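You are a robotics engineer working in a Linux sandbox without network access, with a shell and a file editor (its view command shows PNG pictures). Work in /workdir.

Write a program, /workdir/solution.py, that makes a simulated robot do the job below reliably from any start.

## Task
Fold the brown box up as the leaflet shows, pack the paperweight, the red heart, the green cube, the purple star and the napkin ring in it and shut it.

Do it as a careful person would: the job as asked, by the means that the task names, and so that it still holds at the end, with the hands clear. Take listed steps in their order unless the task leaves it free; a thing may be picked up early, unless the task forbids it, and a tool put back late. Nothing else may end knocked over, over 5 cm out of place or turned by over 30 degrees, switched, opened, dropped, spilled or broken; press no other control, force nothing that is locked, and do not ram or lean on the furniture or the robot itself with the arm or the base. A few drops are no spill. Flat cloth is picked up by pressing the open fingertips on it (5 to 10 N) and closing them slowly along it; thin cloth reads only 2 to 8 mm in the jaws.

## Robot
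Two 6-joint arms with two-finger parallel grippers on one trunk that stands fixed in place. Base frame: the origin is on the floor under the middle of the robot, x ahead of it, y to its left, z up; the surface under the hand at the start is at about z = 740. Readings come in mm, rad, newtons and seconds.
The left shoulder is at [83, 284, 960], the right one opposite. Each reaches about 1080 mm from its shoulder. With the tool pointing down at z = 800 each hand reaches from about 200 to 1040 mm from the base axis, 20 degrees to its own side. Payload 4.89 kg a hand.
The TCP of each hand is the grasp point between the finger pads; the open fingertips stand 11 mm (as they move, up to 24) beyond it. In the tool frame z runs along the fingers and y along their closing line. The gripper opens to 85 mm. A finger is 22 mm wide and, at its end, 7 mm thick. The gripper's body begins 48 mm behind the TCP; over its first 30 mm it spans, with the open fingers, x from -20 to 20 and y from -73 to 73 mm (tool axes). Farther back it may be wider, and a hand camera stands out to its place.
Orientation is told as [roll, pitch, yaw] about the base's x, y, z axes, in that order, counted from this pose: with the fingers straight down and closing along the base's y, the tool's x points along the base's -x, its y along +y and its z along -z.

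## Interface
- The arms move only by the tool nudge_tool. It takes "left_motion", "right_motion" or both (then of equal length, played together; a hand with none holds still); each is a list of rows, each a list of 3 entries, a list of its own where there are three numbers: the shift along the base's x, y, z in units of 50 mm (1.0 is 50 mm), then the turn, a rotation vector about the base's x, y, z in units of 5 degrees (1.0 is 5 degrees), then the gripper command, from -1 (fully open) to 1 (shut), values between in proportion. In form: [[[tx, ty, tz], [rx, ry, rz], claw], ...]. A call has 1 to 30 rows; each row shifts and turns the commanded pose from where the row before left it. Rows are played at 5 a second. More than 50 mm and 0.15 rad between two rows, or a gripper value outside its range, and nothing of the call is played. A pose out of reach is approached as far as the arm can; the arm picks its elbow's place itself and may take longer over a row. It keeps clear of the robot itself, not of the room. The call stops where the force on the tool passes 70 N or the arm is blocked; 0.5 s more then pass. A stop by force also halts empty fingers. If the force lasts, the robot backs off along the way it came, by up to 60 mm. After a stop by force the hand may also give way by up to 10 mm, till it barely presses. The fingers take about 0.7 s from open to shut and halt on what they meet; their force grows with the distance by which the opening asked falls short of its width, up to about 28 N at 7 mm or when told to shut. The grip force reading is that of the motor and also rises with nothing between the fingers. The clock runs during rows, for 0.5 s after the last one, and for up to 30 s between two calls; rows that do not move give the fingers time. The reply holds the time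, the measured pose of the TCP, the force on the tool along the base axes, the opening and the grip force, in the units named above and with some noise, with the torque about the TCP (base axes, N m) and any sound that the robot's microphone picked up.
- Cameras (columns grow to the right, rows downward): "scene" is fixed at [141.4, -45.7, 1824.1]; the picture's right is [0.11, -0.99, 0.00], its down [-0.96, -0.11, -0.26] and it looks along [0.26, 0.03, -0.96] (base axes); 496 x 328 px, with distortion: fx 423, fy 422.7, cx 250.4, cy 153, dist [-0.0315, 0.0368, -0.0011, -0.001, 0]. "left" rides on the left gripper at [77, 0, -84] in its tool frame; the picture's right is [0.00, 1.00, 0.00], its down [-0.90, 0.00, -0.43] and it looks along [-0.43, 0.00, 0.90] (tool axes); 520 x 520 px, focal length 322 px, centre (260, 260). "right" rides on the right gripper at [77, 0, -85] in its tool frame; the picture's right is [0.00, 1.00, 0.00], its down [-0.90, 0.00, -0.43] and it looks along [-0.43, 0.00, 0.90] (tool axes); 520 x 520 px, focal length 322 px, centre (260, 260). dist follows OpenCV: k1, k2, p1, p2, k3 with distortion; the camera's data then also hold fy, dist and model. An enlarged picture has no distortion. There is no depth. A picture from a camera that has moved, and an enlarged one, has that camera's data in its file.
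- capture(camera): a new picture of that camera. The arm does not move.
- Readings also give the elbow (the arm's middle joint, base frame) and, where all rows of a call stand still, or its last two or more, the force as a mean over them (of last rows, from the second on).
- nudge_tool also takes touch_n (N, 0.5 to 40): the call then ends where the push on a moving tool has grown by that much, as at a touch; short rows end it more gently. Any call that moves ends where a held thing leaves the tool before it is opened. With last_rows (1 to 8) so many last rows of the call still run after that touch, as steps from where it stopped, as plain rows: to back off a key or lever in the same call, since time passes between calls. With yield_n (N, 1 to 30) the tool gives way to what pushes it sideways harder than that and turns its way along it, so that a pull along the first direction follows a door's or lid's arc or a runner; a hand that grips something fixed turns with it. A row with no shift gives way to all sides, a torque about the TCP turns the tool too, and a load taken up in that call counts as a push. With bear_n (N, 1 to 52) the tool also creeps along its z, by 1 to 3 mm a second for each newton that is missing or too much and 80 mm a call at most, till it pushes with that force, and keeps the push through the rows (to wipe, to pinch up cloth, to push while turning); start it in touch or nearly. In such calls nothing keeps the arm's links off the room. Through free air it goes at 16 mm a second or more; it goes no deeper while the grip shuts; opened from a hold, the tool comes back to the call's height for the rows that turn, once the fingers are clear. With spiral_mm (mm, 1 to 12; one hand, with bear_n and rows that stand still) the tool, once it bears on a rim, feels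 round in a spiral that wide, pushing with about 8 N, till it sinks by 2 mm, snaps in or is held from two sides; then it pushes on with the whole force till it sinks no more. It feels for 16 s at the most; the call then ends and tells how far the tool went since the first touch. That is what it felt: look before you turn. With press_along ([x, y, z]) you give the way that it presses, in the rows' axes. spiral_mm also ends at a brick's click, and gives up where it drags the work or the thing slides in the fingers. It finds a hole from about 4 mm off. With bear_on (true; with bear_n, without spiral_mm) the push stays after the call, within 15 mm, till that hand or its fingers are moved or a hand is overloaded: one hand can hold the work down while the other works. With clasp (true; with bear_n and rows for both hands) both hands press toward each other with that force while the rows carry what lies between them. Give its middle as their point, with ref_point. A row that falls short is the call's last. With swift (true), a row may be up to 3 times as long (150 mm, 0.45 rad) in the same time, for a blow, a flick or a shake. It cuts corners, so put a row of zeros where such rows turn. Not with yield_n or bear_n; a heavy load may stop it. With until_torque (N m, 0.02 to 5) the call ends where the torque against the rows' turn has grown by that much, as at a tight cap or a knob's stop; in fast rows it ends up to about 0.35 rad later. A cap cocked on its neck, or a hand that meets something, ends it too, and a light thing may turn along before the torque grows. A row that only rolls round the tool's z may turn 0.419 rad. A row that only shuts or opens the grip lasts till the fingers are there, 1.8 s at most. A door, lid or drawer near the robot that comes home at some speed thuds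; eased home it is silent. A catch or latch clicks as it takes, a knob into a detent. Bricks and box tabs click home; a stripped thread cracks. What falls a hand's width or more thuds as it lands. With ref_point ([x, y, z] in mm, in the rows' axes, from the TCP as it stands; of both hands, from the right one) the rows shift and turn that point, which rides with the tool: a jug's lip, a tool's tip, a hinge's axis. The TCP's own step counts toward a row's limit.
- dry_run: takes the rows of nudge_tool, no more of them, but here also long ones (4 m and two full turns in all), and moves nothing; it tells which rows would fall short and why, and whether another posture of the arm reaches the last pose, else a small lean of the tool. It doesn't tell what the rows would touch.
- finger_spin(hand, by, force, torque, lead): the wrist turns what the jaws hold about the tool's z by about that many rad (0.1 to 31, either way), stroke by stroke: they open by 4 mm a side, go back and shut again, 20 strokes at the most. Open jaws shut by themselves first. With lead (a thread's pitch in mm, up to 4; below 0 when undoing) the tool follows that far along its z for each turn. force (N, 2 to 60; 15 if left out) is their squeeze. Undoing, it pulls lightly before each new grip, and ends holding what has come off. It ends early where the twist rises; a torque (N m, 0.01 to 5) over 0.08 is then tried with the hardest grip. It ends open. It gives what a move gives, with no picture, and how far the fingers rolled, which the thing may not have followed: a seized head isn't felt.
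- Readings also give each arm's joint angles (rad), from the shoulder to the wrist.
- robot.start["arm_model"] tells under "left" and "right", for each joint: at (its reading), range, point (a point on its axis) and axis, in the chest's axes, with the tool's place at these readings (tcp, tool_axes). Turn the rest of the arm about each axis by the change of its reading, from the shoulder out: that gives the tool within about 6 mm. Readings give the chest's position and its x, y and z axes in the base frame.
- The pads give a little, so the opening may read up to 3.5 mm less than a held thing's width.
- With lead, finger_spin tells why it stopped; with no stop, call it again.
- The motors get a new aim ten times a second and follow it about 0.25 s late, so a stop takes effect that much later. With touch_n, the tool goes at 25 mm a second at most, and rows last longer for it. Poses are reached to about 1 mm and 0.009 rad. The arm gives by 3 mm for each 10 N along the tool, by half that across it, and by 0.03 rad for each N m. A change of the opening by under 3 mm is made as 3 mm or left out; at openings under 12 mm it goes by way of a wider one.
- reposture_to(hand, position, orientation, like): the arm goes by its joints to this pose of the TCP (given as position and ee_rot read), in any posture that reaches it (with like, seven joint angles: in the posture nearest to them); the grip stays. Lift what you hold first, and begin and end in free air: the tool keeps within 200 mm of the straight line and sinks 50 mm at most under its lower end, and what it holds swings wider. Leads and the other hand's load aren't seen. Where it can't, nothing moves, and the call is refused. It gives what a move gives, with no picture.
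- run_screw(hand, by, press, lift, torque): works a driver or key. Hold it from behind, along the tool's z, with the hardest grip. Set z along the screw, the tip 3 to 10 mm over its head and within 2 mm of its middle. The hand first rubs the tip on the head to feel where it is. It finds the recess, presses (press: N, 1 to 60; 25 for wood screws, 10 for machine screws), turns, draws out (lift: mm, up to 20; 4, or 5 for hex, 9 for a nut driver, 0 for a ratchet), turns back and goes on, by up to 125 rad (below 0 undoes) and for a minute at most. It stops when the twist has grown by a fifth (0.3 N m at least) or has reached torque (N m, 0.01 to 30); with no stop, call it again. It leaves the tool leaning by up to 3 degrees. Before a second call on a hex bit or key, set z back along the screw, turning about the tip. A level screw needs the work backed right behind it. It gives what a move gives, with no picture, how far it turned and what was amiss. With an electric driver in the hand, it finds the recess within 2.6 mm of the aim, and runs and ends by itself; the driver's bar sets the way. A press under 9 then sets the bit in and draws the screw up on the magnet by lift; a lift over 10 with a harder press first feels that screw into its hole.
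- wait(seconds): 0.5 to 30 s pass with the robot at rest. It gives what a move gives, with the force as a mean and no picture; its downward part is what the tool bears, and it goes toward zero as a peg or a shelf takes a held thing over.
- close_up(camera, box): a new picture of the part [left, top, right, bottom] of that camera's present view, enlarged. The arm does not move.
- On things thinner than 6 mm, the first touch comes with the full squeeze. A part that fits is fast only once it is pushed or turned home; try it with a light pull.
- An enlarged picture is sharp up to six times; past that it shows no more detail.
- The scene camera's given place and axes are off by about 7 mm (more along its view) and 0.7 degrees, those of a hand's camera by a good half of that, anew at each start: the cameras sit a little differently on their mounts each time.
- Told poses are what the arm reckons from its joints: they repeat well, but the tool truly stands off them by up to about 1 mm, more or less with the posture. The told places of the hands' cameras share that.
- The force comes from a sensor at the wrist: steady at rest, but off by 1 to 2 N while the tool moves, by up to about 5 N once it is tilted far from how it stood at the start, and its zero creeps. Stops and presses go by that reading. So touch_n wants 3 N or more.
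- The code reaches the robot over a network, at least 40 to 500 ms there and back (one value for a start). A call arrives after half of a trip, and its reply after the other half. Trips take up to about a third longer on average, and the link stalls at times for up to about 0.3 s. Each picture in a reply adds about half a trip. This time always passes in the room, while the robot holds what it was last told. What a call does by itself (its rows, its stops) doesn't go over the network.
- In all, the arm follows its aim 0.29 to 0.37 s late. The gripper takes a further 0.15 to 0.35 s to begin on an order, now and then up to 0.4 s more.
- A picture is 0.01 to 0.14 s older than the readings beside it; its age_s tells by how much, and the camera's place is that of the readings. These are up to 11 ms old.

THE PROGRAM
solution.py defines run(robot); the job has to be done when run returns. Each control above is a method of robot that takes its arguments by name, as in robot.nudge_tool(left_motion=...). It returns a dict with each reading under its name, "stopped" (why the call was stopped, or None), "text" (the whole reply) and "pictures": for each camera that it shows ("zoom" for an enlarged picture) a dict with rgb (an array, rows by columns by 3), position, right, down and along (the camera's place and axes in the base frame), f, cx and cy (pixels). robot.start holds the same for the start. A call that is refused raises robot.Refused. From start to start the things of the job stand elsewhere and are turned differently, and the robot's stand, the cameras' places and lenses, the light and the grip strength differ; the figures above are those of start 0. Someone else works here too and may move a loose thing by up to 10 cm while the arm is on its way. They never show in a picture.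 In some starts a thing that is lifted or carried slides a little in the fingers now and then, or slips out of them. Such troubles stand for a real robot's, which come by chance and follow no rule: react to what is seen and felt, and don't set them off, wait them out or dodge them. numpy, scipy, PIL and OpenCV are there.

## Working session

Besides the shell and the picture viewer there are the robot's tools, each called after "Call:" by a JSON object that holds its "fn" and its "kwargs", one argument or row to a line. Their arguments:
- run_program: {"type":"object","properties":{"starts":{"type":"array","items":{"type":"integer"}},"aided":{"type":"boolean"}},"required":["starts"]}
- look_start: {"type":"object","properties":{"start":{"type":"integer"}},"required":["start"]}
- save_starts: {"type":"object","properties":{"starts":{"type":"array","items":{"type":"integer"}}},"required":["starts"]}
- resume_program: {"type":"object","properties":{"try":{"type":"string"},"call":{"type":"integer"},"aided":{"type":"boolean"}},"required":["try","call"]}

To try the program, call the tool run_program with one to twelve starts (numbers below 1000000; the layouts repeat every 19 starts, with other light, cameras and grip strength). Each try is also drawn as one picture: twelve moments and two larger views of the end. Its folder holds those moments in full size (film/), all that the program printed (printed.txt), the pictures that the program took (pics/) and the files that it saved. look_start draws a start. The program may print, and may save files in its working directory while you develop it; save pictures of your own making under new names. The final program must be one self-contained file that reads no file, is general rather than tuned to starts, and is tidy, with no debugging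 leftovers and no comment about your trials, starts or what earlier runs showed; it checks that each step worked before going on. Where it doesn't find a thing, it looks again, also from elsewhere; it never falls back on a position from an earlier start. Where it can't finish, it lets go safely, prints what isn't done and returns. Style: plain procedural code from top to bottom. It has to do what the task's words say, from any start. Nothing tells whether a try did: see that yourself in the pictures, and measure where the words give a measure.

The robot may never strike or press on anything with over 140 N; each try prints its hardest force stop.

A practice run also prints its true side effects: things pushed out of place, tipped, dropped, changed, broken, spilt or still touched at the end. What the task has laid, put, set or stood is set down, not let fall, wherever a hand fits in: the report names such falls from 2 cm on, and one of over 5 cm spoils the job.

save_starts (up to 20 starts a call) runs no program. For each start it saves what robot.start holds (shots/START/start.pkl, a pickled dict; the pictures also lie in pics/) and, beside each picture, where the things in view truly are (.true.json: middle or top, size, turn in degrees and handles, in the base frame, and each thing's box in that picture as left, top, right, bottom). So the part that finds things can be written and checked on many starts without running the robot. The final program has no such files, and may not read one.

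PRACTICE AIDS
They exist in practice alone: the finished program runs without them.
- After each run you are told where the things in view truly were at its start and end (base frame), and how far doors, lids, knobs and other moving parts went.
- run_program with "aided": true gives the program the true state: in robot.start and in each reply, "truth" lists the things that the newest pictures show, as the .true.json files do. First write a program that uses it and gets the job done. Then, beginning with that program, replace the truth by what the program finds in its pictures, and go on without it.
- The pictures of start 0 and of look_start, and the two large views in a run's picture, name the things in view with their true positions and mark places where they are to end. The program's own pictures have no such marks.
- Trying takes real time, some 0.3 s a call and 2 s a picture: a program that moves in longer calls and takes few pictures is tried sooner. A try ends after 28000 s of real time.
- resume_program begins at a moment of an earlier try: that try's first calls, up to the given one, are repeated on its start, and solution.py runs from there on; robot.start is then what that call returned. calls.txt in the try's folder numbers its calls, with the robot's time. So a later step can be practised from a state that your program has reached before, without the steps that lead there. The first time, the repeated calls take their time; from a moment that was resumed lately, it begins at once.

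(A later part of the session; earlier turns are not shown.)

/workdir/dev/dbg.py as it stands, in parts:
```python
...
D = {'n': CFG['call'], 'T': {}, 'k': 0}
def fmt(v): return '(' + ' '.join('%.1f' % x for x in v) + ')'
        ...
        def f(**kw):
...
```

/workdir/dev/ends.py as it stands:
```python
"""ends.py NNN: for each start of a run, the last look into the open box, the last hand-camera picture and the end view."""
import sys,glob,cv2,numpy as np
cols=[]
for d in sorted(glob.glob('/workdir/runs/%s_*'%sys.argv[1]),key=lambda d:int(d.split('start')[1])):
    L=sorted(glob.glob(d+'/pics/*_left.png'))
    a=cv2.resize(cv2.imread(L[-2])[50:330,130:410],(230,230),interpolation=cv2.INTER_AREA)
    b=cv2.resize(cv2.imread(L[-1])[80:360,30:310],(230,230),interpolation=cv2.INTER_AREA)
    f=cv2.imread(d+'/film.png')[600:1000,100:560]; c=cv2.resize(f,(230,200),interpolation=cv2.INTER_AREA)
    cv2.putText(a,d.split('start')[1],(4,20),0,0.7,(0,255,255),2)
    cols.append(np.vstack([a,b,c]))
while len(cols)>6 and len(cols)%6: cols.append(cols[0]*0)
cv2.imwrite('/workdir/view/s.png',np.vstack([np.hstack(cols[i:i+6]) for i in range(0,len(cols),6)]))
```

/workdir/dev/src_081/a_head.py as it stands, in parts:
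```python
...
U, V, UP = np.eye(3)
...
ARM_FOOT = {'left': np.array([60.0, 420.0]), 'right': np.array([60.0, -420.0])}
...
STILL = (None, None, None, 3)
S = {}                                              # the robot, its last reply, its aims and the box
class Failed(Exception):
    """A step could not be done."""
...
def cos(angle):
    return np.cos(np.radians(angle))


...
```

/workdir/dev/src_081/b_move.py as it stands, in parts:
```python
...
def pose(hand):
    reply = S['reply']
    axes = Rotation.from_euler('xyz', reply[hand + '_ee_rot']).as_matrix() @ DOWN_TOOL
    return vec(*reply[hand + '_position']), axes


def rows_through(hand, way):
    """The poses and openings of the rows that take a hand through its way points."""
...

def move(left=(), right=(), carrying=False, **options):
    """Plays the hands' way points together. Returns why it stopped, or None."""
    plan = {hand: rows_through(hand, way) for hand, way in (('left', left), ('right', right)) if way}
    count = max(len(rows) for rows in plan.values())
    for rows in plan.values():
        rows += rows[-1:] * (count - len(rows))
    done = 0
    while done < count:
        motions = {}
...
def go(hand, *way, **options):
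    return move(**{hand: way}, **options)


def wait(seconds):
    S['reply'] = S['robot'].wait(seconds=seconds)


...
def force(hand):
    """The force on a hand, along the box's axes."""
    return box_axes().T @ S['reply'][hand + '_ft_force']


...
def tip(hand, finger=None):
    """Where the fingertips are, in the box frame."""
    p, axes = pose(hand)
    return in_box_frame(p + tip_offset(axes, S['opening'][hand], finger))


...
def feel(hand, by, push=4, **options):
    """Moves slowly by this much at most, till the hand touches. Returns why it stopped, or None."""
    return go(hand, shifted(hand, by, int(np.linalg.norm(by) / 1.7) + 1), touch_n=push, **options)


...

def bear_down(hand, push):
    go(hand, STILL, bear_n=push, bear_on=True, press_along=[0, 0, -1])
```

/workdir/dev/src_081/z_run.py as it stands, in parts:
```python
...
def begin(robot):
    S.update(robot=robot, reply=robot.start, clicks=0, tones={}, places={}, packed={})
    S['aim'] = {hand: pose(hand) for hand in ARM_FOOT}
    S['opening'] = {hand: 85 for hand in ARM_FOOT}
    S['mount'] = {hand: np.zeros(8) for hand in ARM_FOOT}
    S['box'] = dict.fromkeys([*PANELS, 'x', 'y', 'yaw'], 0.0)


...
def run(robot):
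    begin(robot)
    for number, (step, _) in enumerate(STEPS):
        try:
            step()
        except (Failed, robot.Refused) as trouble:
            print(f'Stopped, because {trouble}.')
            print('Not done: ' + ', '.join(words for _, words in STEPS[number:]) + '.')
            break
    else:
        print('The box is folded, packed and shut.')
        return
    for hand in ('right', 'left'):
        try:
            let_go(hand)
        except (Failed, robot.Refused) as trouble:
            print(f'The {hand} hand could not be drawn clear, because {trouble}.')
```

Call:
{"fn": "run_program", "kwargs": {
  "starts": [3803]
}}

```text
start 3803: the program ran to its end; ended at 227 s after 83 calls; force stops 0; side effects: box is still touched; picture: runs/082_start3803/film.png
truly, at the start (base frame, mm): brown box middle [436.0, -164.0, 741.0], turned -172.0 degrees; paperweight middle [517.0, 177.0, 757.0], turned 46.0 degrees; brown box inside top [436.0, -166.0, 743.0], turned -172.0 degrees; red heart middle [433.0, 152.0, 757.0], turned 57.0 degrees; green cube middle [453.0, 238.0, 762.0], turned 68.0 degrees; purple star middle [366.0, 214.0, 757.0], turned 79.0 degrees; napkin ring middle [389.0, 299.0, 759.0], turned 90.0 degrees; box leaflet middle [791.0, -82.0, 873.0], turned -93.0 degrees; teal t-shirt middle [707.0, 518.0, 786.0], its own corners (two of the hem, then the upper outer ends) [[712.0, 546.0, 786.0], [614.0, 508.0, 741.0], [690.0, 544.0, 741.0], [780.0, 399.0, 741.0]], the middle of its top edge [695.0, 489.0, 747.0], 12% lying open; brown box left side middle [548.0, -149.0, 741.0], turned to 0.0 degrees (shut 90.0, open 0.0); brown box left front ear middle [532.0, -32.0, 741.0], turned to -0.0 degrees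 (shut 90.0, open 0.0); brown box left back ear middle [564.0, -265.0, 741.0], turned to 0.0 degrees (shut 90.0, open 0.0); brown box front wall middle [420.0, -47.0, 741.0], turned to -0.0 degrees (shut 90.0, open 0.0); brown box wall top middle [415.0, -18.0, 741.0], turned to -0.0 degrees (shut 90.0, open 0.0); brown box back wall middle [452.0, -281.0, 741.0], turned to -0.0 degrees (shut 90.0, open 0.0); brown box inner wall middle [411.0, 12.0, 741.0], turned to -0.0 degrees (shut 90.0, open 0.0)
truly, at the end (base frame, mm): brown box middle [451.0, -260.0, 741.0], turned -178.0 degrees; paperweight middle [517.0, 177.0, 757.0], turned 46.0 degrees; brown box inside top [451.0, -261.0, 743.0], turned -178.0 degrees; red heart middle [433.0, 152.0, 757.0], turned 57.0 degrees; purple star middle [366.0, 214.0, 757.0], turned 79.0 degrees; brown box front wall middle [447.0, -142.0, 742.0], turned to 0.1 degrees (shut 90.0, open 0.0); brown box wall top middle [446.0, -112.0, 742.0], turned to -0.0 degrees (shut 90.0, open 0.0); brown box right front ear middle [354.0, -146.0, 767.0], turned to -6.8 degrees (shut 90.0, open 0.0); brown box right side middle [362.0, -263.0, 768.0], turned to 83.7 degrees (shut 90.0, open 0.0); brown box left front ear middle [541.0, -139.0, 767.0], turned to -9.3 degrees (shut 90.0, open 0.0); brown box left side middle [540.0, -256.0, 768.0], turned to 84.4 degrees (shut 90.0, open 0.0); brown box inner wall middle [445.0, -82.0, 742.0], turned to -0.0 degrees (shut 90.0, open 0.0); brown box back wall middle [456.0, -378.0, 742.0], turned to 0.1 degrees (shut 90.0, open 0.0); brown box right back ear middle [363.0, -380.0, 767.0], turned to -6.8 degrees (shut 90.0, open 0.0); brown box left back ear middle [550.0, -373.0, 767.0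], turned to -9.3 degrees (shut 90.0, open 0.0); brown box lid middle [460.0, -491.0, 742.0], turned to -0.1 degrees (shut 90.0, open 0.0)
truly, parts that move: brown box left side turns from 90 (shut) to 0 (open) degrees: 0 at the start, 0 to 144.9 on the way, 84.4 at the end; brown box left front ear turns from 90 (shut) to 0 (open) degrees: -0 at the start, -23.9 to -0 on the way, -9.3 at the end; brown box left back ear turns from 90 (shut) to 0 (open) degrees: 0 at the start, -23.9 to 0 on the way, -9.3 at the end; brown box front wall turns from 90 (shut) to 0 (open) degrees: -0 at the start, -0 to 0.2 on the way, 0.1 at the end; brown box wall top turns from 90 (shut) to 0 (open) degrees: -0 at the start, -0 to -0 on the way, -0 at the end; brown box back wall turns from 90 (shut) to 0 (open) degrees: -0 at the start, -0 to 0.1 on the way, 0.1 at the end; brown box inner wall turns from 90 (shut) to 0 (open) degrees: -0 at the start, -0 to -0 on the way, -0 at the end; brown box lid flap turns from 90 (shut) to 0 (open) degrees: 0 at the start, 0 to 0 on the way, 0 at the end
0.1 0.5 -0.1) w30 g0 R (0.7 -27.5 280.2) (0.1 0.6 0.2) 
  look 4 r 444.8 -260.1 1.1 far side=85 q 1.00/232 | 
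#57 R L (-15.9 459.9 336.7) (-0.3 0.1 -0.1) w30 g0 R (-32.1 -381.4 348.6) (0.2 0.3 0.0) 
#58 L L (-0.6 53.9 92.3) (0.0 1.0 0.7) w30 g0 R (-32.2 -381.5 348.6) (0.3 0.5 0.2) 
#59 L touch_n L (-0.5 54.5 10.9) (-0.3 0.7 0.1) w30 g0 R (-32.1 -381.4 348.6) (0.2 0.3 -0.1) 
#60 L touch_n L (-0.8 54.4 7.1) (-0.2 0.4 0.7) w30 g0 R (-32.1 -381.4 348.6) (0.0 0.6 0.1) stopped in row 6 (left hand): the force on the too
#61 L bear_n bear_on press_along L (0.1 54.3 6.4) (-3.7 5.5 34.5) w32 g5 R (-32.7 -381.3 349.1) (0.1 0.3 0.1) 
#62 R L (0.3 54.2 6.3) (-4.9 6.2 40.6) w33 g6 R (0.4 -112.9 280.1) (0.3 -0.0 0.1) 
  look 5 r 444.9 -260.1 1.1 q 0.89/184 | 
  hold left #56..63 was 527 (0.2 -0.8 6.3) w 33
#64 R L (0.2 54.1 6.3) (-4.9 6.0 40.4) w33 g8 R (-146.1 -34.8 5.9) (-0.1 0.4 0.2) 
#65 R touch_n L (0.2 54.0 6.2) (-4.8 5.8 40.1) w33 g7 R (-146.0 -34.6 0.1) (0.4 0.3 1.0) stopped in row 6 (right hand): the force on the to
#66 R L (0.3 54.0 6.3) (-5.0 5.8 40.5) w33 g7 R (-146.3 -35.2 0.1) (0.0 0.3 0.5) 
#67 R touch_n L (0.3 54.0 6.3) (-4.6 5.8 40.1) w33 g7 R (-137.5 -35.4 -0.1) (-6.9 -2.2 0.7) 
#68 R L (1.0 53.5 6.0) (-3.3 5.6 39.1) w33 g8 R (-135.6 -36.1 0.0) (-11.0 -3.1 0.6) 
#69 R L (1.5 53.5 6.0) (-2.4 3.8 38.7) w33 g7 R (-134.2 -36.8 0.0) (-12.5 -5.0 0.8) 
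#70 R L (1.8 53.8 6.0) (-1.8 4.9 38.0) w33 g7 R (-133.3 -36.9 0.0) (-14.3 -4.8 5.8) 
#71 R L (2.1 53.8 6.0) (-1.3 4.6 38.3) w33 g7 R (-127.2 -36.8 22.1) (-12.4 -3.7 0.7) 
#72 R L (2.2 53.8 6.0) (-1.9 4.4 38.4) w33 g7 R (-146.2 -35.3 21.8) (0.6 0.6 0.3) 
#73 R L (2.2 53.8 6.0) (-2.2 4.5 39.0) w33 g7 R (-146.8 -35.1 0.6) (0.1 -0.3 0.0) 
#74 R touch_n L (2.1 53.8 5.9) (-2.1 4.4 38.5) w33 g6 R (-135.4 -35.0 0.7) (-0.3 0.1 0.3) 
#75 R L (2.0 53.7 5.9) (-1.8 4.7 38.5) w33 g7 R (-132.3 -35.3 0.7) (-2.5 -1.1 -0.1) 
#76 R L (2.1 53.7 5.9) (-1.7 4.0 38.3) w33 g7 R (-131.7 -35.6 0.4) (-9.7 0.5 1.0) 
#77 R L (2.5 53.7 6.0) (-0.9 4.4 38.3) w33 g6 R (-102.8 -35.2 41.0) (-6.0 -1.0 3.4) 
#78 R L (2.3 53.6 6.0) (-1.1 4.1 38.2) w33 g7 R (-48.6 -35.0 26.0) (-5.4 -0.8 12.6) 
#80 R L (2.4 53.6 5.9) (-1.0 4.1 38.3) w33 g6 R (-120.7 -35.6 46.1) (0.5 0.2 0.2) 
#81 R L (2.4 53.5 5.9) (-1.6 4.4 39.3) w33 g7 R (-121.7 -34.8 98.1) (-0.1 0.6 -0.2) 
#82 R L (2.5 53.5 5.9) (-1.4 4.1 38.3) w33 g7 R (0.1 -112.8 279.6) (-0.5 0.1 -0.2) 
  look 6 r 450.6 -260.2 2.2 near side=83 q 0.90/180 | 
   near 83 L (-2.2 -1.2 5.9) w 33 f 38
== end #83 t=226
```

```bash
cd /workdir && cat > solution.py <<'E'
def run(robot):
    s = robot.start
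    print(s.get('text', '')[:900] if 0 else '', {k: s[k] for k in s if k.startswith(('left_', 'right_', 'stopped', 'time')) and 'joint' not in k and 'elbow' not in k})
    r = robot.wait(seconds=0.5)
    print({k: r[k] for k in r if k.startswith(('left_', 'stopped', 'time')) and 'joint' not in k and 'elbow' not in k})
    robot.capture(camera='left'); robot.capture(camera='right')
E
```

```text
(no output)
```

Call:
{"fn": "resume_program", "kwargs": {
  "try": "081_start3803",
  "call": 66
}}

```text
start 3803: the program ran to its end; ended at 190 s after 3 calls; force stops 1, the hardest at 70 N; side effects: box is still touched; picture: runs/083_start3803/film.png
truly, at the start (base frame, mm): brown box middle [436.0, -164.0, 741.0], turned -172.0 degrees; paperweight middle [517.0, 177.0, 757.0], turned 46.0 degrees; brown box inside top [436.0, -166.0, 743.0], turned -172.0 degrees; red heart middle [433.0, 152.0, 757.0], turned 57.0 degrees; green cube middle [453.0, 238.0, 762.0], turned 68.0 degrees; purple star middle [366.0, 214.0, 757.0], turned 79.0 degrees; napkin ring middle [389.0, 299.0, 759.0], turned 90.0 degrees; box leaflet middle [791.0, -82.0, 873.0], turned -93.0 degrees; teal t-shirt middle [707.0, 518.0, 786.0], its own corners (two of the hem, then the upper outer ends) [[712.0, 546.0, 786.0], [614.0, 508.0, 741.0], [690.0, 544.0, 741.0], [780.0, 399.0, 741.0]], the middle of its top edge [695.0, 489.0, 747.0], 12% lying open; brown box left side middle [548.0, -149.0, 741.0], turned to 0.0 degrees (shut 90.0, open 0.0); brown box left front ear middle [532.0, -32.0, 741.0], turned to -0.0 degrees (shut 90.0, open 0.0); brown box left back ear middle [564.0, -265.0, 741.0], turned to 0.0 degrees (shut 90.0, open 0.0); brown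 box front wall middle [420.0, -47.0, 741.0], turned to -0.0 degrees (shut 90.0, open 0.0); brown box wall top middle [415.0, -18.0, 741.0], turned to -0.0 degrees (shut 90.0, open 0.0); brown box back wall middle [452.0, -281.0, 741.0], turned to -0.0 degrees (shut 90.0, open 0.0); brown box inner wall middle [411.0, 12.0, 741.0], turned to -0.0 degrees (shut 90.0, open 0.0)
truly, at the end (base frame, mm): brown box middle [448.0, -259.0, 741.0], turned -179.0 degrees; brown box inside top [448.0, -261.0, 743.0], turned -179.0 degrees; red heart middle [433.0, 152.0, 757.0], turned 57.0 degrees; green cube middle [453.0, 238.0, 762.0], turned 68.0 degrees; purple star middle [366.0, 214.0, 757.0], turned 79.0 degrees; brown box right side middle [335.0, -262.0, 742.0], turned to 0.0 degrees (shut 90.0, open 0.0); brown box front wall middle [445.0, -141.0, 742.0], turned to 0.3 degrees (shut 90.0, open 0.0); brown box right back ear middle [338.0, -379.0, 742.0], turned to 0.2 degrees (shut 90.0, open 0.0); brown box wall top middle [445.0, -111.0, 742.0], turned to -0.0 degrees (shut 90.0, open 0.0); brown box left side middle [537.0, -257.0, 768.0], turned to 84.9 degrees (shut 90.0, open 0.0); brown box inner wall middle [444.0, -82.0, 742.0], turned to -0.0 degrees (shut 90.0, open 0.0); brown box right front ear middle [332.0, -144.0, 742.0], turned to 0.3 degrees (shut 90.0, open 0.0); brown box back wall middle [451.0, -378.0, 741.0], turned to 0.0 degrees (shut 90.0, open 0.0); brown box right lid wing middle [351.0, -496.0, 742.0], turned to 0.2 degrees (shut 90.0, open 0.0); brown box left back ear middle [545.0, -374.0, 767.0], turned to -10.3 degrees (shut 90.0, open 0.0); brown box lid middle [453.0, -491.0, 741.0], turned to -0.0 degrees (shut 90.0, open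 0.0)
truly, parts that move: brown box left side turns from 90 (shut) to 0 (open) degrees: 0 at the start, 0 to 145.5 on the way, 84.9 at the end; brown box left front ear turns from 90 (shut) to 0 (open) degrees: -0 at the start, -25.4 to -0 on the way, -10.4 at the end; brown box left back ear turns from 90 (shut) to 0 (open) degrees: 0 at the start, -25.4 to 0 on the way, -10.3 at the end; brown box front wall turns from 90 (shut) to 0 (open) degrees: -0 at the start, -0 to 0.3 on the way, 0.3 at the end; brown box wall top turns from 90 (shut) to 0 (open) degrees: -0 at the start, -0 to -0 on the way, -0 at the end; brown box back wall turns from 90 (shut) to 0 (open) degrees: -0 at the start, -0.2 to 0.1 on the way, 0 at the end; brown box inner wall turns from 90 (shut) to 0 (open) degrees: -0 at the start, -0 to -0 on the way, -0 at the end; brown box lid flap turns from 90 (shut) to 0 (open) degrees: 0 at the start, 0 to 0 on the way, 0 at the end
 {'stopped': 'stopped in row 3 (left hand): the force on the tool passed its limit at 70 N (the readings are from after the stop); the commanded pose is now the measured one', 'time': 187.0, 'left_position': [446.4, -194.0, 768.4], 'left_ee_rot': [0.001, -0.443, -1.55], 'left_ft_force': [-0.8, 1.6, 3.1], 'left_mean force': [-3.19, 5.66, 40.7], 'left_torque': [-0.03, 0.0, 0.01], 'left_width': 30.0, 'left_gripper_force': 0.0, 'right_position': [351.0, -297.0, 753.0], 'right_ee_rot': [-0.046, 0.0, 1.592], 'right_ft_force': [0.4, 0.5, 0.3], 'right_mean force': [-11.54, -3.08, 1.56], 'right_torque': [-0.06, 0.07, -0.01], 'right_width': 85.1, 'right_gripper_force': 0.0, 'stopped in row 3 (left hand)': 'the force on the tool passed its limit at 70 N (the readings are from after the stop); the commanded pose is now the measured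 one'}
{'stopped': None, 'time': 188.5, 'left_position': [446.5, -194.3, 768.5], 'left_ee_rot': [0.004, -0.443, -1.551], 'left_ft_force': [-0.5, 2.6, 4.2], 'left_mean force': [-0.61, 2.45, 4.12], 'left_torque': [-0.06, 0.04, 0.0], 'left_width': 30.0, 'left_gripper_force': 0.0}
```

```bash
cd /workdir && cat > solution.py <<'E'
def show(s):
    print({k[5:] if k.startswith('left') else k: s[k] for k in s if k.startswith(('left_', 'right_pos', 'right_ft', 'time')) and 'joint' not in k and 'elbow' not in k and 'rot' not in k}, s.get('stopped'))
def run(robot):
    show(robot.start)
    robot.capture(camera='left')
    for i in range(3):
        show(robot.wait(seconds=0.5))
    for i in range(3):
        show(robot.nudge_tool(right_motion=[[[0.03, 0, 0], [0, 0, 0], -1]] + [[[0, 0, 0], [0, 0, 0], -1]] * 3))
        robot.capture(camera='left')
E
```

```text
(no output)
```

Call:
{"fn": "resume_program", "kwargs": {
  "try": "081_start3803",
  "call": 65
}}

```text
start 3803: the program ran to its end; ended at 198 s after 10 calls; force stops 0; side effects: box is still touched; box right side is still touched; picture: runs/084_start3803/film.png
truly, at the start (base frame, mm): brown box middle [436.0, -164.0, 741.0], turned -172.0 degrees; paperweight middle [517.0, 177.0, 757.0], turned 46.0 degrees; brown box inside top [436.0, -166.0, 743.0], turned -172.0 degrees; red heart middle [433.0, 152.0, 757.0], turned 57.0 degrees; green cube middle [453.0, 238.0, 762.0], turned 68.0 degrees; purple star middle [366.0, 214.0, 757.0], turned 79.0 degrees; napkin ring middle [389.0, 299.0, 759.0], turned 90.0 degrees; box leaflet middle [791.0, -82.0, 873.0], turned -93.0 degrees; teal t-shirt middle [707.0, 518.0, 786.0], its own corners (two of the hem, then the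 upper outer ends) [[712.0, 546.0, 786.0], [614.0, 508.0, 741.0], [690.0, 544.0, 741.0], [780.0, 399.0, 741.0]], the middle of its top edge [695.0, 489.0, 747.0], 12% lying open; brown box left side middle [548.0, -149.0, 741.0], turned to 0.0 degrees (shut 90.0, open 0.0); brown box left front ear middle [532.0, -32.0, 741.0], turned to -0.0 degrees (shut 90.0, open 0.0); brown box left back ear middle [564.0, -265.0, 741.0], turned to 0.0 degrees (shut 90.0, open 0.0); brown box front wall middle [420.0, -47.0, 741.0], turned to -0.0 degrees (shut 90.0, open 0.0); brown box wall top middle [415.0, -18.0, 741.0], turned to -0.0 degrees (shut 90.0, open 0.0); brown box back wall middle [452.0, -281.0, 741.0], turned to -0.0 degrees (shut 90.0, open 0.0); brown box inner wall middle [411.0, 12.0, 741.0], turned to -0.0 degrees (shut 90.0, open 0.0)
truly, at the end (base frame, mm): brown box middle [448.0, -259.0, 741.0], turned -179.0 degrees; brown box inside top [448.0, -261.0, 743.0], turned -179.0 degrees; red heart middle [433.0, 152.0, 757.0], turned 57.0 degrees; green cube middle [453.0, 238.0, 762.0], turned 68.0 degrees; purple star middle [366.0, 214.0, 757.0], turned 79.0 degrees; brown box right side middle [335.0, -262.0, 741.0], turned to 0.0 degrees (shut 90.0, open 0.0); brown box front wall middle [445.0, -141.0, 742.0], turned to 0.2 degrees (shut 90.0, open 0.0); brown box right back ear middle [337.0, -379.0, 742.0], turned to 0.1 degrees (shut 90.0, open 0.0); brown box wall top middle [445.0, -111.0, 742.0], turned to -0.0 degrees (shut 90.0, open 0.0); brown box left side middle [537.0, -257.0, 768.0], turned to 84.9 degrees (shut 90.0, open 0.0); brown box inner wall middle [444.0, -82.0, 742.0], turned to -0.0 degrees (shut 90.0, open 0.0); brown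 box right front ear middle [332.0, -144.0, 742.0], turned to 0.3 degrees (shut 90.0, open 0.0); brown box back wall middle [450.0, -377.0, 741.0], turned to 0.0 degrees (shut 90.0, open 0.0); brown box right lid wing middle [350.0, -496.0, 742.0], turned to 0.2 degrees (shut 90.0, open 0.0); brown box left back ear middle [545.0, -374.0, 767.0], turned to -10.3 degrees (shut 90.0, open 0.0); brown box lid middle [453.0, -490.0, 741.0], turned to -0.0 degrees (shut 90.0, open 0.0)
truly, parts that move: brown box left side turns from 90 (shut) to 0 (open) degrees: 0 at the start, 0 to 145.5 on the way, 84.9 at the end; brown box left front ear turns from 90 (shut) to 0 (open) degrees: -0 at the start, -25.4 to -0 on the way, -10.4 at the end; brown box left back ear turns from 90 (shut) to 0 (open) degrees: 0 at the start, -25.4 to 0 on the way, -10.3 at the end; brown box front wall turns from 90 (shut) to 0 (open) degrees: -0 at the start, -0 to 0.2 on the way, 0.2 at the end; brown box wall top turns from 90 (shut) to 0 (open) degrees: -0 at the start, -0 to -0 on the way, -0 at the end; brown box back wall turns from 90 (shut) to 0 (open) degrees: -0 at the start, -0.2 to 0.1 on the way, 0 at the end; brown box inner wall turns from 90 (shut) to 0 (open) degrees: -0 at the start, -0 to -0 on the way, -0 at the end; brown box lid flap turns from 90 (shut) to 0 (open) degrees: 0 at the start, 0 to 0 on the way, 0 at the end
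{'time': 185.5, 'position': [445.6, -194.3, 767.4], 'ft_force': [-3.7, 4.9, 39.5], 'mean force': [-3.73, 4.79, 39.62], 'still pressing with': 40, 'torque': [0.06, 0.38, -0.05], 'width': 33.3, 'gripper_force': 6.7, 'right_position': [349.6, -296.3, 753.2], 'right_ft_force': [-6.8, -2.1, 0.3]} None
{'time': 187.7, 'position': [445.7, -194.4, 767.4], 'ft_force': [-3.7, 4.6, 39.4], 'mean force': [-3.66, 4.7, 39.6], 'still pressing with': 40, 'torque': [0.08, 0.36, 0.01], 'width': 33.3, 'gripper_force': 6.6, 'right_position': [349.7, -296.4, 753.2], 'right_ft_force': [-6.5, -2.3, 0.4]} None
{'time': 189.1, 'position': [445.7, -194.4, 767.4], 'ft_force': [-3.6, 4.7, 39.4], 'mean force': [-3.54, 4.69, 39.57], 'still pressing with': 40, 'torque': [0.07, 0.36, 0.0], 'width': 33.3, 'gripper_force': 7.4, 'right_position': [349.8, -296.4, 753.2], 'right_ft_force': [-6.2, -2.4, 0.9]} None
{'time': 190.5, 'position': [445.7, -194.4, 767.4], 'ft_force': [-3.5, 4.8, 39.5], 'mean force': [-3.47, 4.65, 39.5], 'still pressing with': 40, 'torque': [0.05, 0.33, 0.03], 'width': 33.3, 'gripper_force': 6.8, 'right_position': [349.9, -296.4, 753.2], 'right_ft_force': [-6.0, -2.6, 0.4]} None
{'time': 192.4, 'position': [445.8, -194.4, 767.4], 'ft_force': [-3.2, 4.6, 39.3], 'mean force': [-3.19, 4.65, 39.35], 'still pressing with': 40, 'torque': [0.08, 0.32, 0.04], 'width': 33.3, 'gripper_force': 7.3, 'right_position': [350.3, -296.8, 753.1], 'right_ft_force': [-9.0, -3.1, 1.0]} None
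{'time': 195.0, 'position': [445.9, -194.4, 767.4], 'ft_force': [-2.3, 4.0, 38.3], 'mean force': [-2.77, 4.68, 39.15], 'still pressing with': 40, 'torque': [0.06, 0.27, 0.08], 'width': 32.9, 'gripper_force': 6.7, 'right_position': [350.8, -296.9, 753.0], 'right_ft_force': [-12.5, -4.0, 1.5]} None
{'time': 197.6, 'position': [446.6, -194.5, 767.4], 'ft_force': [-3.3, 6.2, 39.5], 'mean force': [-2.41, 4.94, 38.44], 'still pressing with': 40, 'torque': [0.07, 0.11, 0.17], 'width': 33.3, 'gripper_force': 7.4, 'right_position': [352.1, -296.8, 753.0], 'right_ft_force': [-11.9, -4.7, 1.2]} None
```

```bash
cd /workdir && python3 - <<'E'
p='src/b_move.py'; s=open(p).read()
old=s[s.index("def move("):s.index("def go(")]
new='''def play(plan, **options):
    """Plays these rows of poses and openings in one call. Returns why it stopped, or ''."""
    motions = {hand + '_motion': [] for hand in plan}
    for hand, rows in plan.items():
        for q, Q, opening in rows:
            p, R = S['aim'][hand]
            spin = Rotation.from_matrix(Q @ R.T).as_rotvec(degrees=True)
            claw = float(np.clip(1 - opening / 42.5, -1, 1))
            motions[hand + '_motion'].append([list((q - p) / 50), list(spin / 5), claw])
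            S['aim'][hand], S['opening'][hand] = (q, Q), opening
    reply = S['reply'] = S['robot'].nudge_tool(**motions, **options)
    S['clicks'] += sum(line.count('click') for line in reply['text'].splitlines() if 'heard' in line)
    short = any(np.linalg.norm(pose(hand)[0] - S['aim'][hand][0]) > 36
                or np.trace(pose(hand)[1] @ S['aim'][hand][1].T) < 1 + 2 * cos(8) for hand in plan)
    if reply['stopped'] or short or 'bear_n' in options:
        S['aim'].update({hand: pose(hand) for hand in plan})
    elif False:
        pass
    if short and not reply['stopped'] and 'bear_n' not in options:
        raise Failed('a hand could not reach its aim')
    return reply['stopped'] or ''


def move(left=(), right=(), carrying=False, **options):
    """Plays the hands' way points together. Returns why it ended early, or ''.

    It goes on from where it was if the fingers only slid off a panel, or if the holding hand was jolted.
    """
    plan = {hand: rows_through(hand, way) for hand, way in (('left', left), ('right', right)) if way}
    count = max(len(rows) for rows in plan.values())
    for hand, rows in plan.items():
        rows += rows[-1:] * (count - len(rows))
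        S['bearing'].pop(hand, None)
    done = jolts = 0
    while done < count:
        renew_hold()
        stop = play({hand: rows[done:done + 30] for hand, rows in plan.items()}, **options)
        jolted = jolts < 2 and any(f'({hand} hand)' in stop for hand in S['bearing'])
        if jolted or ('left the tool' in stop and not carrying):
            row = done + int(re.search(r'row (\\d+)', stop).group(1))
            done = min(max(row - 2, done), count - 1)
            for hand, rows in plan.items():
                S['opening'][hand] = rows[done][2]
                rows[done:done + 1] = (rows_through(hand, [(*rows[done], 4)]) + rows[done:done + 1] * 30)[:6]
            count += 5
            jolts += jolted
        elif 'as much as was asked' in stop or 'left the tool' in stop:
            return stop
        elif stop:
            raise Failed('a hand was stopped: ' + stop)
        else:
            done += 30
    return ''


'''.replace("    elif False:\n        pass\n","")
s=s.replace(old,new)
s=s.replace('''till the hand touches. Returns why it stopped, or None."""''','''till the hand touches. Returns why it ended early, or \'\'."""''')
s=s.replace('''def bear_down(hand, push):
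    go(hand, STILL, bear_n=push, bear_on=True, press_along=[0, 0, -1])
''','''def bear_down(hand, push):
    """Presses down on what the hand touches, and keeps pressing till that hand is moved."""
    go(hand, STILL, bear_n=push, bear_on=True, press_along=[0, 0, -1])
    S['bearing'][hand] = push


def renew_hold():
    """An overload makes the holding hand let up; then it presses down again."""
    for hand, push in list(S['bearing'].items()):
        if f'{hand}_still pressing with' not in S['reply']:
            S['aim'][hand] = pose(hand)
            if not feel(hand, -UP * 16):
                raise Failed('the hold on the box was lost')
            bear_down(hand, push)
''')
open(p,'w').write(s)
p='src/z_run.py'; s=open(p).read()
s=s.replace("clicks=0, tones={}, places={}, packed={})","clicks=0, bearing={}, tones={}, places={}, packed={})")
s=s.replace('''    for hand in ('right', 'left'):
        try:
            let_go''','''    S['bearing'] = {}
    for hand in ('right', 'left'):
        try:
            let_go''')
open(p,'w').write(s)
E
sed -n 24,85p src/b_move.py; grep -n "stop" src/[c-z]_*.py; grep -rn "stopped" runs/0[4-8]*/printed.txt | sed 's/.*stopped/stopped/' | sed 's/[0-9]\+/N/g' | cut -c1-90 | sort | uniq -c | sort -rn | head -20
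```

```text
    return rows


def play(plan, **options):
    """Plays these rows of poses and openings in one call. Returns why it stopped, or ''."""
    motions = {hand + '_motion': [] for hand in plan}
    for hand, rows in plan.items():
        for q, Q, opening in rows:
            p, R = S['aim'][hand]
            spin = Rotation.from_matrix(Q @ R.T).as_rotvec(degrees=True)
            claw = float(np.clip(1 - opening / 42.5, -1, 1))
            motions[hand + '_motion'].append([list((q - p) / 50), list(spin / 5), claw])
            S['aim'][hand], S['opening'][hand] = (q, Q), opening
    reply = S['reply'] = S['robot'].nudge_tool(**motions, **options)
    S['clicks'] += sum(line.count('click') for line in reply['text'].splitlines() if 'heard' in line)
    short = any(np.linalg.norm(pose(hand)[0] - S['aim'][hand][0]) > 36
                or np.trace(pose(hand)[1] @ S['aim'][hand][1].T) < 1 + 2 * cos(8) for hand in plan)
    if reply['stopped'] or short or 'bear_n' in options:
        S['aim'].update({hand: pose(hand) for hand in plan})
    if short and not reply['stopped'] and 'bear_n' not in options:
        raise Failed('a hand could not reach its aim')
    return reply['stopped'] or ''


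def move(left=(), right=(), carrying=False, **options):
    """Plays the hands' way points together. Returns why it ended early, or ''.

    It goes on from where it was if the fingers only slid off a panel, or if the holding hand was jolted.
    """
    plan = {hand: rows_through(hand, way) for hand, way in (('left', left), ('right', right)) if way}
    count = max(len(rows) for rows in plan.values())
    for hand, rows in plan.items():
        rows += rows[-1:] * (count - len(rows))
        S['bearing'].pop(hand, None)
    done = jolts = 0
    while done < count:
        renew_hold()
        stop = play({hand: rows[done:done + 30] for hand, rows in plan.items()}, **options)
        jolted = jolts < 2 and any(f'({hand} hand)' in stop for hand in S['bearing'])
        if jolted or ('left the tool' in stop and not carrying):
            row = done + int(re.search(r'row (\d+)', stop).group(1))
            done = min(max(row - 2, done), count - 1)
            for hand, rows in plan.items():
                S['opening'][hand] = rows[done][2]
                rows[done:done + 1] = (rows_through(hand, [(*rows[done], 4)]) + rows[done:done + 1] * 30)[:6]
            count += 5
            jolts += jolted
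        elif 'as much as was asked' in stop or 'left the tool' in stop:
            return stop
        elif stop:
            raise Failed('a hand was stopped: ' + stop)
        else:
            done += 30
    return ''


def go(hand, *way, **options):
    return move(**{hand: way}, **options)


def wait(seconds):
    S['reply'] = S['robot'].wait(seconds=seconds)
src/f_pack.py:191:        stop = go('left', *way, over_slot(80, 2), STILL, carrying=True)
src/f_pack.py:192:        if not stop and holding():
src/f_pack.py:194:            stop = holding() and feel('left', -UP * 22, carrying=True)
src/f_pack.py:198:        if stop and 'left the tool' not in stop:
     18 stopped in row N (left hand): the held thing left the tool; th
      7 stopped in row N (right hand): the held thing left the tool; t
      3 stopped in row N (right hand): the force on the tool passed its limit at N N (the readings
      2 stopped in row N (left hand): the force on the tool passed its limit at N N (the readings 
      1 stopped': None, 'time': N.N, 'left_position': [N.N, -N.N, N.N], 'left_ee_rot': [N.N, -N.N,
      1 stopped in row N (right hand): the force on the to
      1 stopped in row N (left hand): the held thing left the tool; t
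      1 stopped in row N (left hand): the force on the too
      1 stopped in row N (left hand)': 'the force on the tool passed its limit at N N (the reading
```

```bash
cd /workdir && cat > dev/x17.py <<'E'
import random, inspect as _insp
_wrap = wrap_robot
def wrap_robot(robot):
    ns = _wrap(robot); real = ns.nudge_tool; rnd = random.Random(int(robot.start['left_position'][0] * 10) + CFG.get('seed', 0))
    def nudge(**kw):
        hands = [h for h in ARM_FOOT if h + '_motion' in kw]; holder = [h for h in S['bearing'] if h not in hands]
        n = len(kw[hands[0] + '_motion'])
        where = [f.function for f in _insp.stack()[1:8] if f.function not in ('play', 'move', 'go', '<lambda>')][:2]
        if holder and n >= 4 and 'look_at_box' not in where and 'travel' not in where and rnd.random() < CFG.get('pc', 10) / 100:
            h, m = holder[0], hands[0]; k = rnd.randrange(2, n)
            first = real(**dict(kw, **{m + '_motion': kw[m + '_motion'][:k]}))
            if first['stopped']: return first
            claw = 1 - S['opening'][h] / 42.5; z = [0, 0, 0]
            r = real(**{h + '_motion': [[[0, 0, -0.08], z, claw]] * 8, m + '_motion': [[z, z, kw[m + '_motion'][k - 1][2]]] * 8})
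            print('  JOLT #%d' % D['n'], *where, 'row %d/%d' % (k, n), h, 'z %.1f -> %.1f' % (first[h + '_position'][2], r[h + '_position'][2]), 'f %.0f' % r[h + '_ft_force'][2], (r['stopped'] or 'NONE')[16:50])
            return dict(r, stopped='stopped in row %d (%s hand): the force on the tool passed its limit at 70 N' % (k, h))
        return real(**kw)
    ns.nudge_tool = nudge
    return ns
_renew = renew_hold
def renew_hold():
    n = D['n']; _renew()
    if D['n'] > n: print('  renewed #%d' % D['n'], *[(h, fmt(tip(h)), 'f %.0f w %.0f' % (force(h)[2], S['reply'][h + '_width'])) for h in S['bearing']])
E
python3 dev/build.py survey:set_tray_down looks=0 stops=0 only=zzz pc=10 x=x17.py
```

```text
(no output)
```

Call:
{"fn": "run_program", "kwargs": {
  "starts": [3803,3805],
  "aided": true
}}

```text
start 3803: the program ran to its end; ended at 742 s after 269 calls; force stops 4, the hardest at 81 N; side effects: none; picture: runs/085_start3803/film.png
truly, at the start (base frame, mm): brown box middle [436.0, -164.0, 741.0], turned -172.0 degrees; paperweight middle [517.0, 177.0, 757.0], turned 46.0 degrees; brown box inside top [436.0, -166.0, 743.0], turned -172.0 degrees; red heart middle [433.0, 152.0, 757.0], turned 57.0 degrees; green cube middle [453.0, 238.0, 762.0], turned 68.0 degrees; purple star middle [366.0, 214.0, 757.0], turned 79.0 degrees; napkin ring middle [389.0, 299.0, 759.0], turned 90.0 degrees; box leaflet middle [791.0, -82.0, 873.0], turned -93.0 degrees; teal t-shirt middle [707.0, 518.0, 786.0], its own corners (two of the hem, then the upper outer ends) [[712.0, 546.0, 786.0], [614.0, 508.0, 741.0], [690.0, 544.0, 741.0], [780.0, 399.0, 741.0]], the middle of its top edge [695.0, 489.0, 747.0], 12% lying open; brown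 box left side middle [548.0, -149.0, 741.0], turned to 0.0 degrees (shut 90.0, open 0.0); brown box left front ear middle [532.0, -32.0, 741.0], turned to -0.0 degrees (shut 90.0, open 0.0); brown box left back ear middle [564.0, -265.0, 741.0], turned to 0.0 degrees (shut 90.0, open 0.0); brown box front wall middle [420.0, -47.0, 741.0], turned to -0.0 degrees (shut 90.0, open 0.0); brown box wall top middle [415.0, -18.0, 741.0], turned to -0.0 degrees (shut 90.0, open 0.0); brown box back wall middle [452.0, -281.0, 741.0], turned to -0.0 degrees (shut 90.0, open 0.0); brown box inner wall middle [411.0, 12.0, 741.0], turned to -0.0 degrees (shut 90.0, open 0.0)
truly, at the end (base frame, mm): brown box middle [455.0, -263.0, 741.0], turned -178.0 degrees; paperweight middle [517.0, 177.0, 757.0], turned 46.0 degrees; brown box inside top [455.0, -265.0, 743.0], turned -178.0 degrees; red heart middle [433.0, 152.0, 757.0], turned 57.0 degrees; green cube middle [453.0, 238.0, 762.0], turned 68.0 degrees; purple star middle [366.0, 214.0, 757.0], turned 79.0 degrees; napkin ring middle [389.0, 299.0, 759.0], turned 90.0 degrees; brown box wall top middle [452.0, -175.0, 795.0], turned to 86.8 degrees (shut 90.0, open 0.0); brown box left lid wing middle [543.0, -462.0, 836.0], turned to 91.2 degrees (shut 90.0, open 0.0); brown box right lid wing middle [380.0, -467.0, 836.0], turned to 90.0 degrees (shut 90.0, open 0.0); brown box right back ear middle [400.0, -352.0, 768.0], turned to 92.0 degrees (shut 90.0, open 0.0); brown box left back ear middle [515.0, -349.0, 768.0], turned to 91.0 degrees (shut 90.0, open 0.0); brown box left side middle [542.0, -261.0, 768.0], turned to 89.2 degrees (shut 90.0, open 0.0); brown box right side middle [368.0, -266.0, 768.0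], turned to 89.2 degrees (shut 90.0, open 0.0); brown box lid middle [462.0, -473.0, 816.0], turned to -1.3 degrees (shut 90.0, open 0.0); brown box inner wall middle [453.0, -179.0, 769.0], turned to 92.4 degrees (shut 90.0, open 0.0)
truly, parts that move: brown box left side turns from 90 (shut) to 0 (open) degrees: 0 at the start, 0 to 145.3 on the way, 89.2 at the end; brown box left front ear turns from 90 (shut) to 0 (open) degrees: -0 at the start, -24.9 to 158.2 on the way, 89.6 at the end; brown box left back ear turns from 90 (shut) to 0 (open) degrees: 0 at the start, -24.9 to 157.2 on the way, 91 at the end; brown box front wall turns from 90 (shut) to 0 (open) degrees: -0 at the start, -0 to 92.7 on the way, 89.5 at the end; brown box wall top turns from 90 (shut) to 0 (open) degrees: -0 at the start, -0 to 92.1 on the way, 86.8 at the end; brown box back wall turns from 90 (shut) to 0 (open) degrees: -0 at the start, -0.3 to 90.5 on the way, 35.3 at the end; brown box inner wall turns from 90 (shut) to 0 (open) degrees: -0 at the start, -0 to 123 on the way, 92.4 at the end; brown box lid flap turns from 90 (shut) to 0 (open) degrees: 0 at the start, 0 to 104.9 on the way, 60.3 at the end
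== survey #0 
== fold_sides #17 x=435 y=-165 yaw=8 
  hold left #17..24 was 467 (0.6 0.2 6.1) w 33
  hold left #24..24 was 6 (0.6 0.2 6.1) w 33
  JOLT #31 hook_up hook_up row 2/10 left z 767.3 -> 768.4 f 8  (left hand): the force on the too
  renewed #33 ('left', '(1.6 54.1 6.6)', 'f 37 w 33')
  JOLT #38 push_on_edge hook_up row 4/6 left z 767.6 -> 768.4 f 7  (left hand): the force on the too
  renewed #40 ('left', '(3.0 53.3 6.5)', 'f 36 w 33')
  hook True #24..42 (113.0 -35.2 44.6) (10.3 -0.3 8.3)
  JOLT #46 fold_flat_panel fold_flat_panel row 3/5 left z 767.3 -> 767.9 f 8  (left hand): the force on the too
  renewed #48 ('left', '(4.6 52.9 6.7)', 'f 35 w 33')
   far  85 L (4.7 -0.0 6.6) w 33 f 40
   near 84 L (-0.4 -0.5 6.1) w 33 f 38
== fold_ears #92 x=450 y=-260 yaw=2 far side=85 near side=84 
  JOLT #102 fold_ear fold_ear_pair row 5/7 left z 767.4 -> 768.4 f 6  (left hand): the force on the too
  renewed #104 ('left', '(1.3 53.5 6.5)', 'f 34 w 33')
== raise_front_wall #132 
== roll_inner_wall #150 front=49 
== lock_inner_wall #164 
== fold_back_wall #184 true 453 -263 2 t0 
== fold_wings_and_f #197 floor=35 
== set_tray_down #258 far wing=91 near wing=90 flap=60 
== end #269 t=741

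start 3805: the program ran to its end; ended at 839 s after 343 calls; force stops 8, the hardest at 78 N; side effects: none; picture: runs/085_start3805/film.png
truly, at the start (base frame, mm): brown box middle [496.0, -262.0, 741.0], turned 155.0 degrees; paperweight middle [507.0, 262.0, 757.0], turned 178.0 degrees; brown box inside top [495.0, -263.0, 743.0], turned 155.0 degrees; red heart middle [581.0, 216.0, 757.0], turned -171.0 degrees; green cube middle [504.0, 174.0, 762.0], turned -160.0 degrees; purple star middle [579.0, 125.0, 757.0], turned -149.0 degrees; napkin ring middle [501.0, 86.0, 759.0], turned -138.0 degrees; teal t-shirt middle [707.0, 468.0, 786.0], its own corners (two of the hem, then the upper outer ends) [[712.0, 496.0, 786.0], [614.0, 458.0, 741.0], [690.0, 494.0, 741.0], [780.0, 349.0, 741.0]], the middle of its top edge [695.0, 439.0, 747.0], 12% lying open; box leaflet middle [793.0, -172.0, 873.0], turned -84.0 degrees; small carrying board middle [542.0, 173.0, 744.0], turned 178.0 degrees; brown box left front ear middle [648.0, -204.0, 741.0], turned to -0.0 degrees (shut 90.0, open 0.0); brown box left side middle [598.0, -310.0, 741.0], turned to 0.0 degrees (shut 90.0, open 0.0); brown box front wall middle [546.0, -155.0, 741.0], turned to -0.0 degrees (shut 90.0, open 0.0); brown box wall top middle [559.0, -128.0, 741.0], turned to -0.0 degrees (shut 90.0, open 0.0); brown box inner wall middle [572.0, -101.0, 741.0], turned to -0.0 degrees (shut 90.0, open 0.0); brown box left back ear middle [548.0, -416.0, 741.0], turned to 0.0 degrees (shut 90.0, open 0.0)
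truly, at the end (base frame, mm): brown box middle [454.0, -265.0, 741.0], turned -179.0 degrees; brown box inside top [454.0, -266.0, 743.0], turned -179.0 degrees; red heart middle [581.0, 216.0, 757.0], turned -171.0 degrees; green cube middle [504.0, 174.0, 762.0], turned -160.0 degrees; purple star middle [579.0, 125.0, 757.0], turned -149.0 degrees; napkin ring middle [501.0, 86.0, 759.0], turned -138.0 degrees; brown box wall top middle [453.0, -176.0, 795.0], turned to 86.7 degrees (shut 90.0, open 0.0); brown box right lid wing middle [375.0, -468.0, 835.0], turned to 87.4 degrees (shut 90.0, open 0.0); brown box left lid wing middle [539.0, -465.0, 835.0], turned to 91.5 degrees (shut 90.0, open 0.0); brown box right back ear middle [398.0, -352.0, 768.0], turned to 93.1 degrees (shut 90.0, open 0.0); brown box right side middle [367.0, -266.0, 768.0], turned to 89.2 degrees (shut 90.0, open 0.0); brown box left back ear middle [513.0, -352.0, 768.0], turned to 90.7 degrees (shut 90.0, open 0.0); brown box left side middle [541.0, -263.0, 768.0], turned to 89.2 degrees (shut 90.0, open 0.0); brown box lid middle [458.0, -474.0, 816.0], turned to -1.3 degrees (shut 90.0, open 0.0); brown box inner wall middle [453.0, -180.0, 769.0], turned to 92.5 degrees (shut 90.0, open 0.0); brown box front wall middle [453.0, -173.0, 768.0], turned to 89.5 degrees (shut 90.0, open 0.0)
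truly, parts that move: brown box left front ear turns from 90 (shut) to 0 (open) degrees: -0 at the start, -26 to 158.5 on the way, 89.6 at the end; brown box left side turns from 90 (shut) to 0 (open) degrees: 0 at the start, 0 to 145.7 on the way, 89.2 at the end; brown box front wall turns from 90 (shut) to 0 (open) degrees: -0 at the start, -0 to 92.3 on the way, 89.5 at the end; brown box wall top turns from 90 (shut) to 0 (open) degrees: -0 at the start, -0 to 91.8 on the way, 86.7 at the end; brown box inner wall turns from 90 (shut) to 0 (open) degrees: -0 at the start, -0 to 122.4 on the way, 92.5 at the end; brown box left back ear turns from 90 (shut) to 0 (open) degrees: 0 at the start, -25.9 to 157.5 on the way, 90.7 at the end; brown box lid flap turns from 90 (shut) to 0 (open) degrees: 0 at the start, 0 to 106.5 on the way, 61 at the end; brown box left lid wing turns from 90 (shut) to 0 (open) degrees: 0 at the start, 0 to 156.3 on the way, 91.5 at the end
== survey #0 
== fold_sides #17 x=495 y=-261 yaw=-25 
  hold left #17..24 was 548 (1.2 0.2 5.9) w 33
  hold left #24..24 was 6 (1.2 0.2 5.9) w 33
  JOLT #30 push_on_edge hook_up row 2/4 left z 767.3 -> 767.7 f 8  (left hand): the force on the too
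  renewed #32 ('left', '(3.9 55.4 5.8)', 'f 36 w 33')
  JOLT #36 push_on_edge hook_up row 2/4 left z 767.0 -> 767.7 f 7  (left hand): the force on the too
  renewed #38 ('left', '(6.8 55.6 5.7)', 'f 36 w 33')
  JOLT #43 hook_up hook_up row 9/10 left z 766.8 -> 767.5 f 7  (left hand): the force on the too
  renewed #45 ('left', '(10.4 55.7 5.6)', 'f 33 w 33')
  JOLT #58 push_on_edge hook_up row 2/4 left z 766.5 -> 766.3 f 9  (left hand): the force on the too
  renewed #60 ('left', '(13.9 55.5 5.9)', 'f 36 w 34')
  JOLT #63 push_on_edge hook_up row 2/4 left z 766.4 -> 767.0 f 9  (left hand): the force on the too
  renewed #65 ('left', '(16.9 56.2 5.8)', 'f 35 w 34')
  JOLT #68 push_on_edge hook_up row 2/4 left z 766.2 -> 766.5 f 6  (left hand): the force on the too
  renewed #70 ('left', '(22.4 55.9 5.7)', 'f 32 w 34')
  hook True #24..82 (-93.2 -34.6 39.3) (-6.9 0.6 3.3)
   near 75 L (8.2 0.4 5.4) w 35 f 39
  hold left #101..108 was 527 (1.3 -0.7 5.8) w 33
   far  85 L (1.6 -1.1 5.9) w 33 f 38
  hold left #139..149 was 96 (2.6 1.3 5.5) w 34
  hold left #153..153 was 6 (2.4 0.5 5.7) w 34
   near 87 L (2.1 1.3 5.7) w 34 f 39
== fold_ears #161 x=447 y=-263 yaw=0 far side=85 near side=87 
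  hold left #161..161 was 6 (2.1 1.3 5.7) w 34
== raise_front_wall #197 
== roll_inner_wall #216 front=48 
  JOLT #227 roll_inner_wall run row 2/4 right z 767.6 -> 767.4 f 11  (right hand): the force on the to
  renewed #229 ('right', '(2.5 -39.3 5.3)', 'f 32 w 34')
== lock_inner_wall #233 
== fold_back_wall #253 true 451 -265 0 t0 
== fold_wings_and_f #266 floor=34 
  JOLT #297 hook_up hook_up row 3/10 left z 764.1 -> 765.0 f 6  (left hand): the force on the too
  renewed #299 ('left', '(1.7 -169.0 1.4)', 'f 29 w 1')
== set_tray_down #332 far wing=92 near wing=87 flap=61 
== end #343 t=839
```

```bash
cd /workdir && python3 dev/build.py final && cp solution.py dev/final_086.py && cp -r src dev/src_086 && awk 'length>120' solution.py; python3 dev/ends.py 081
```

```text
(no output)
```

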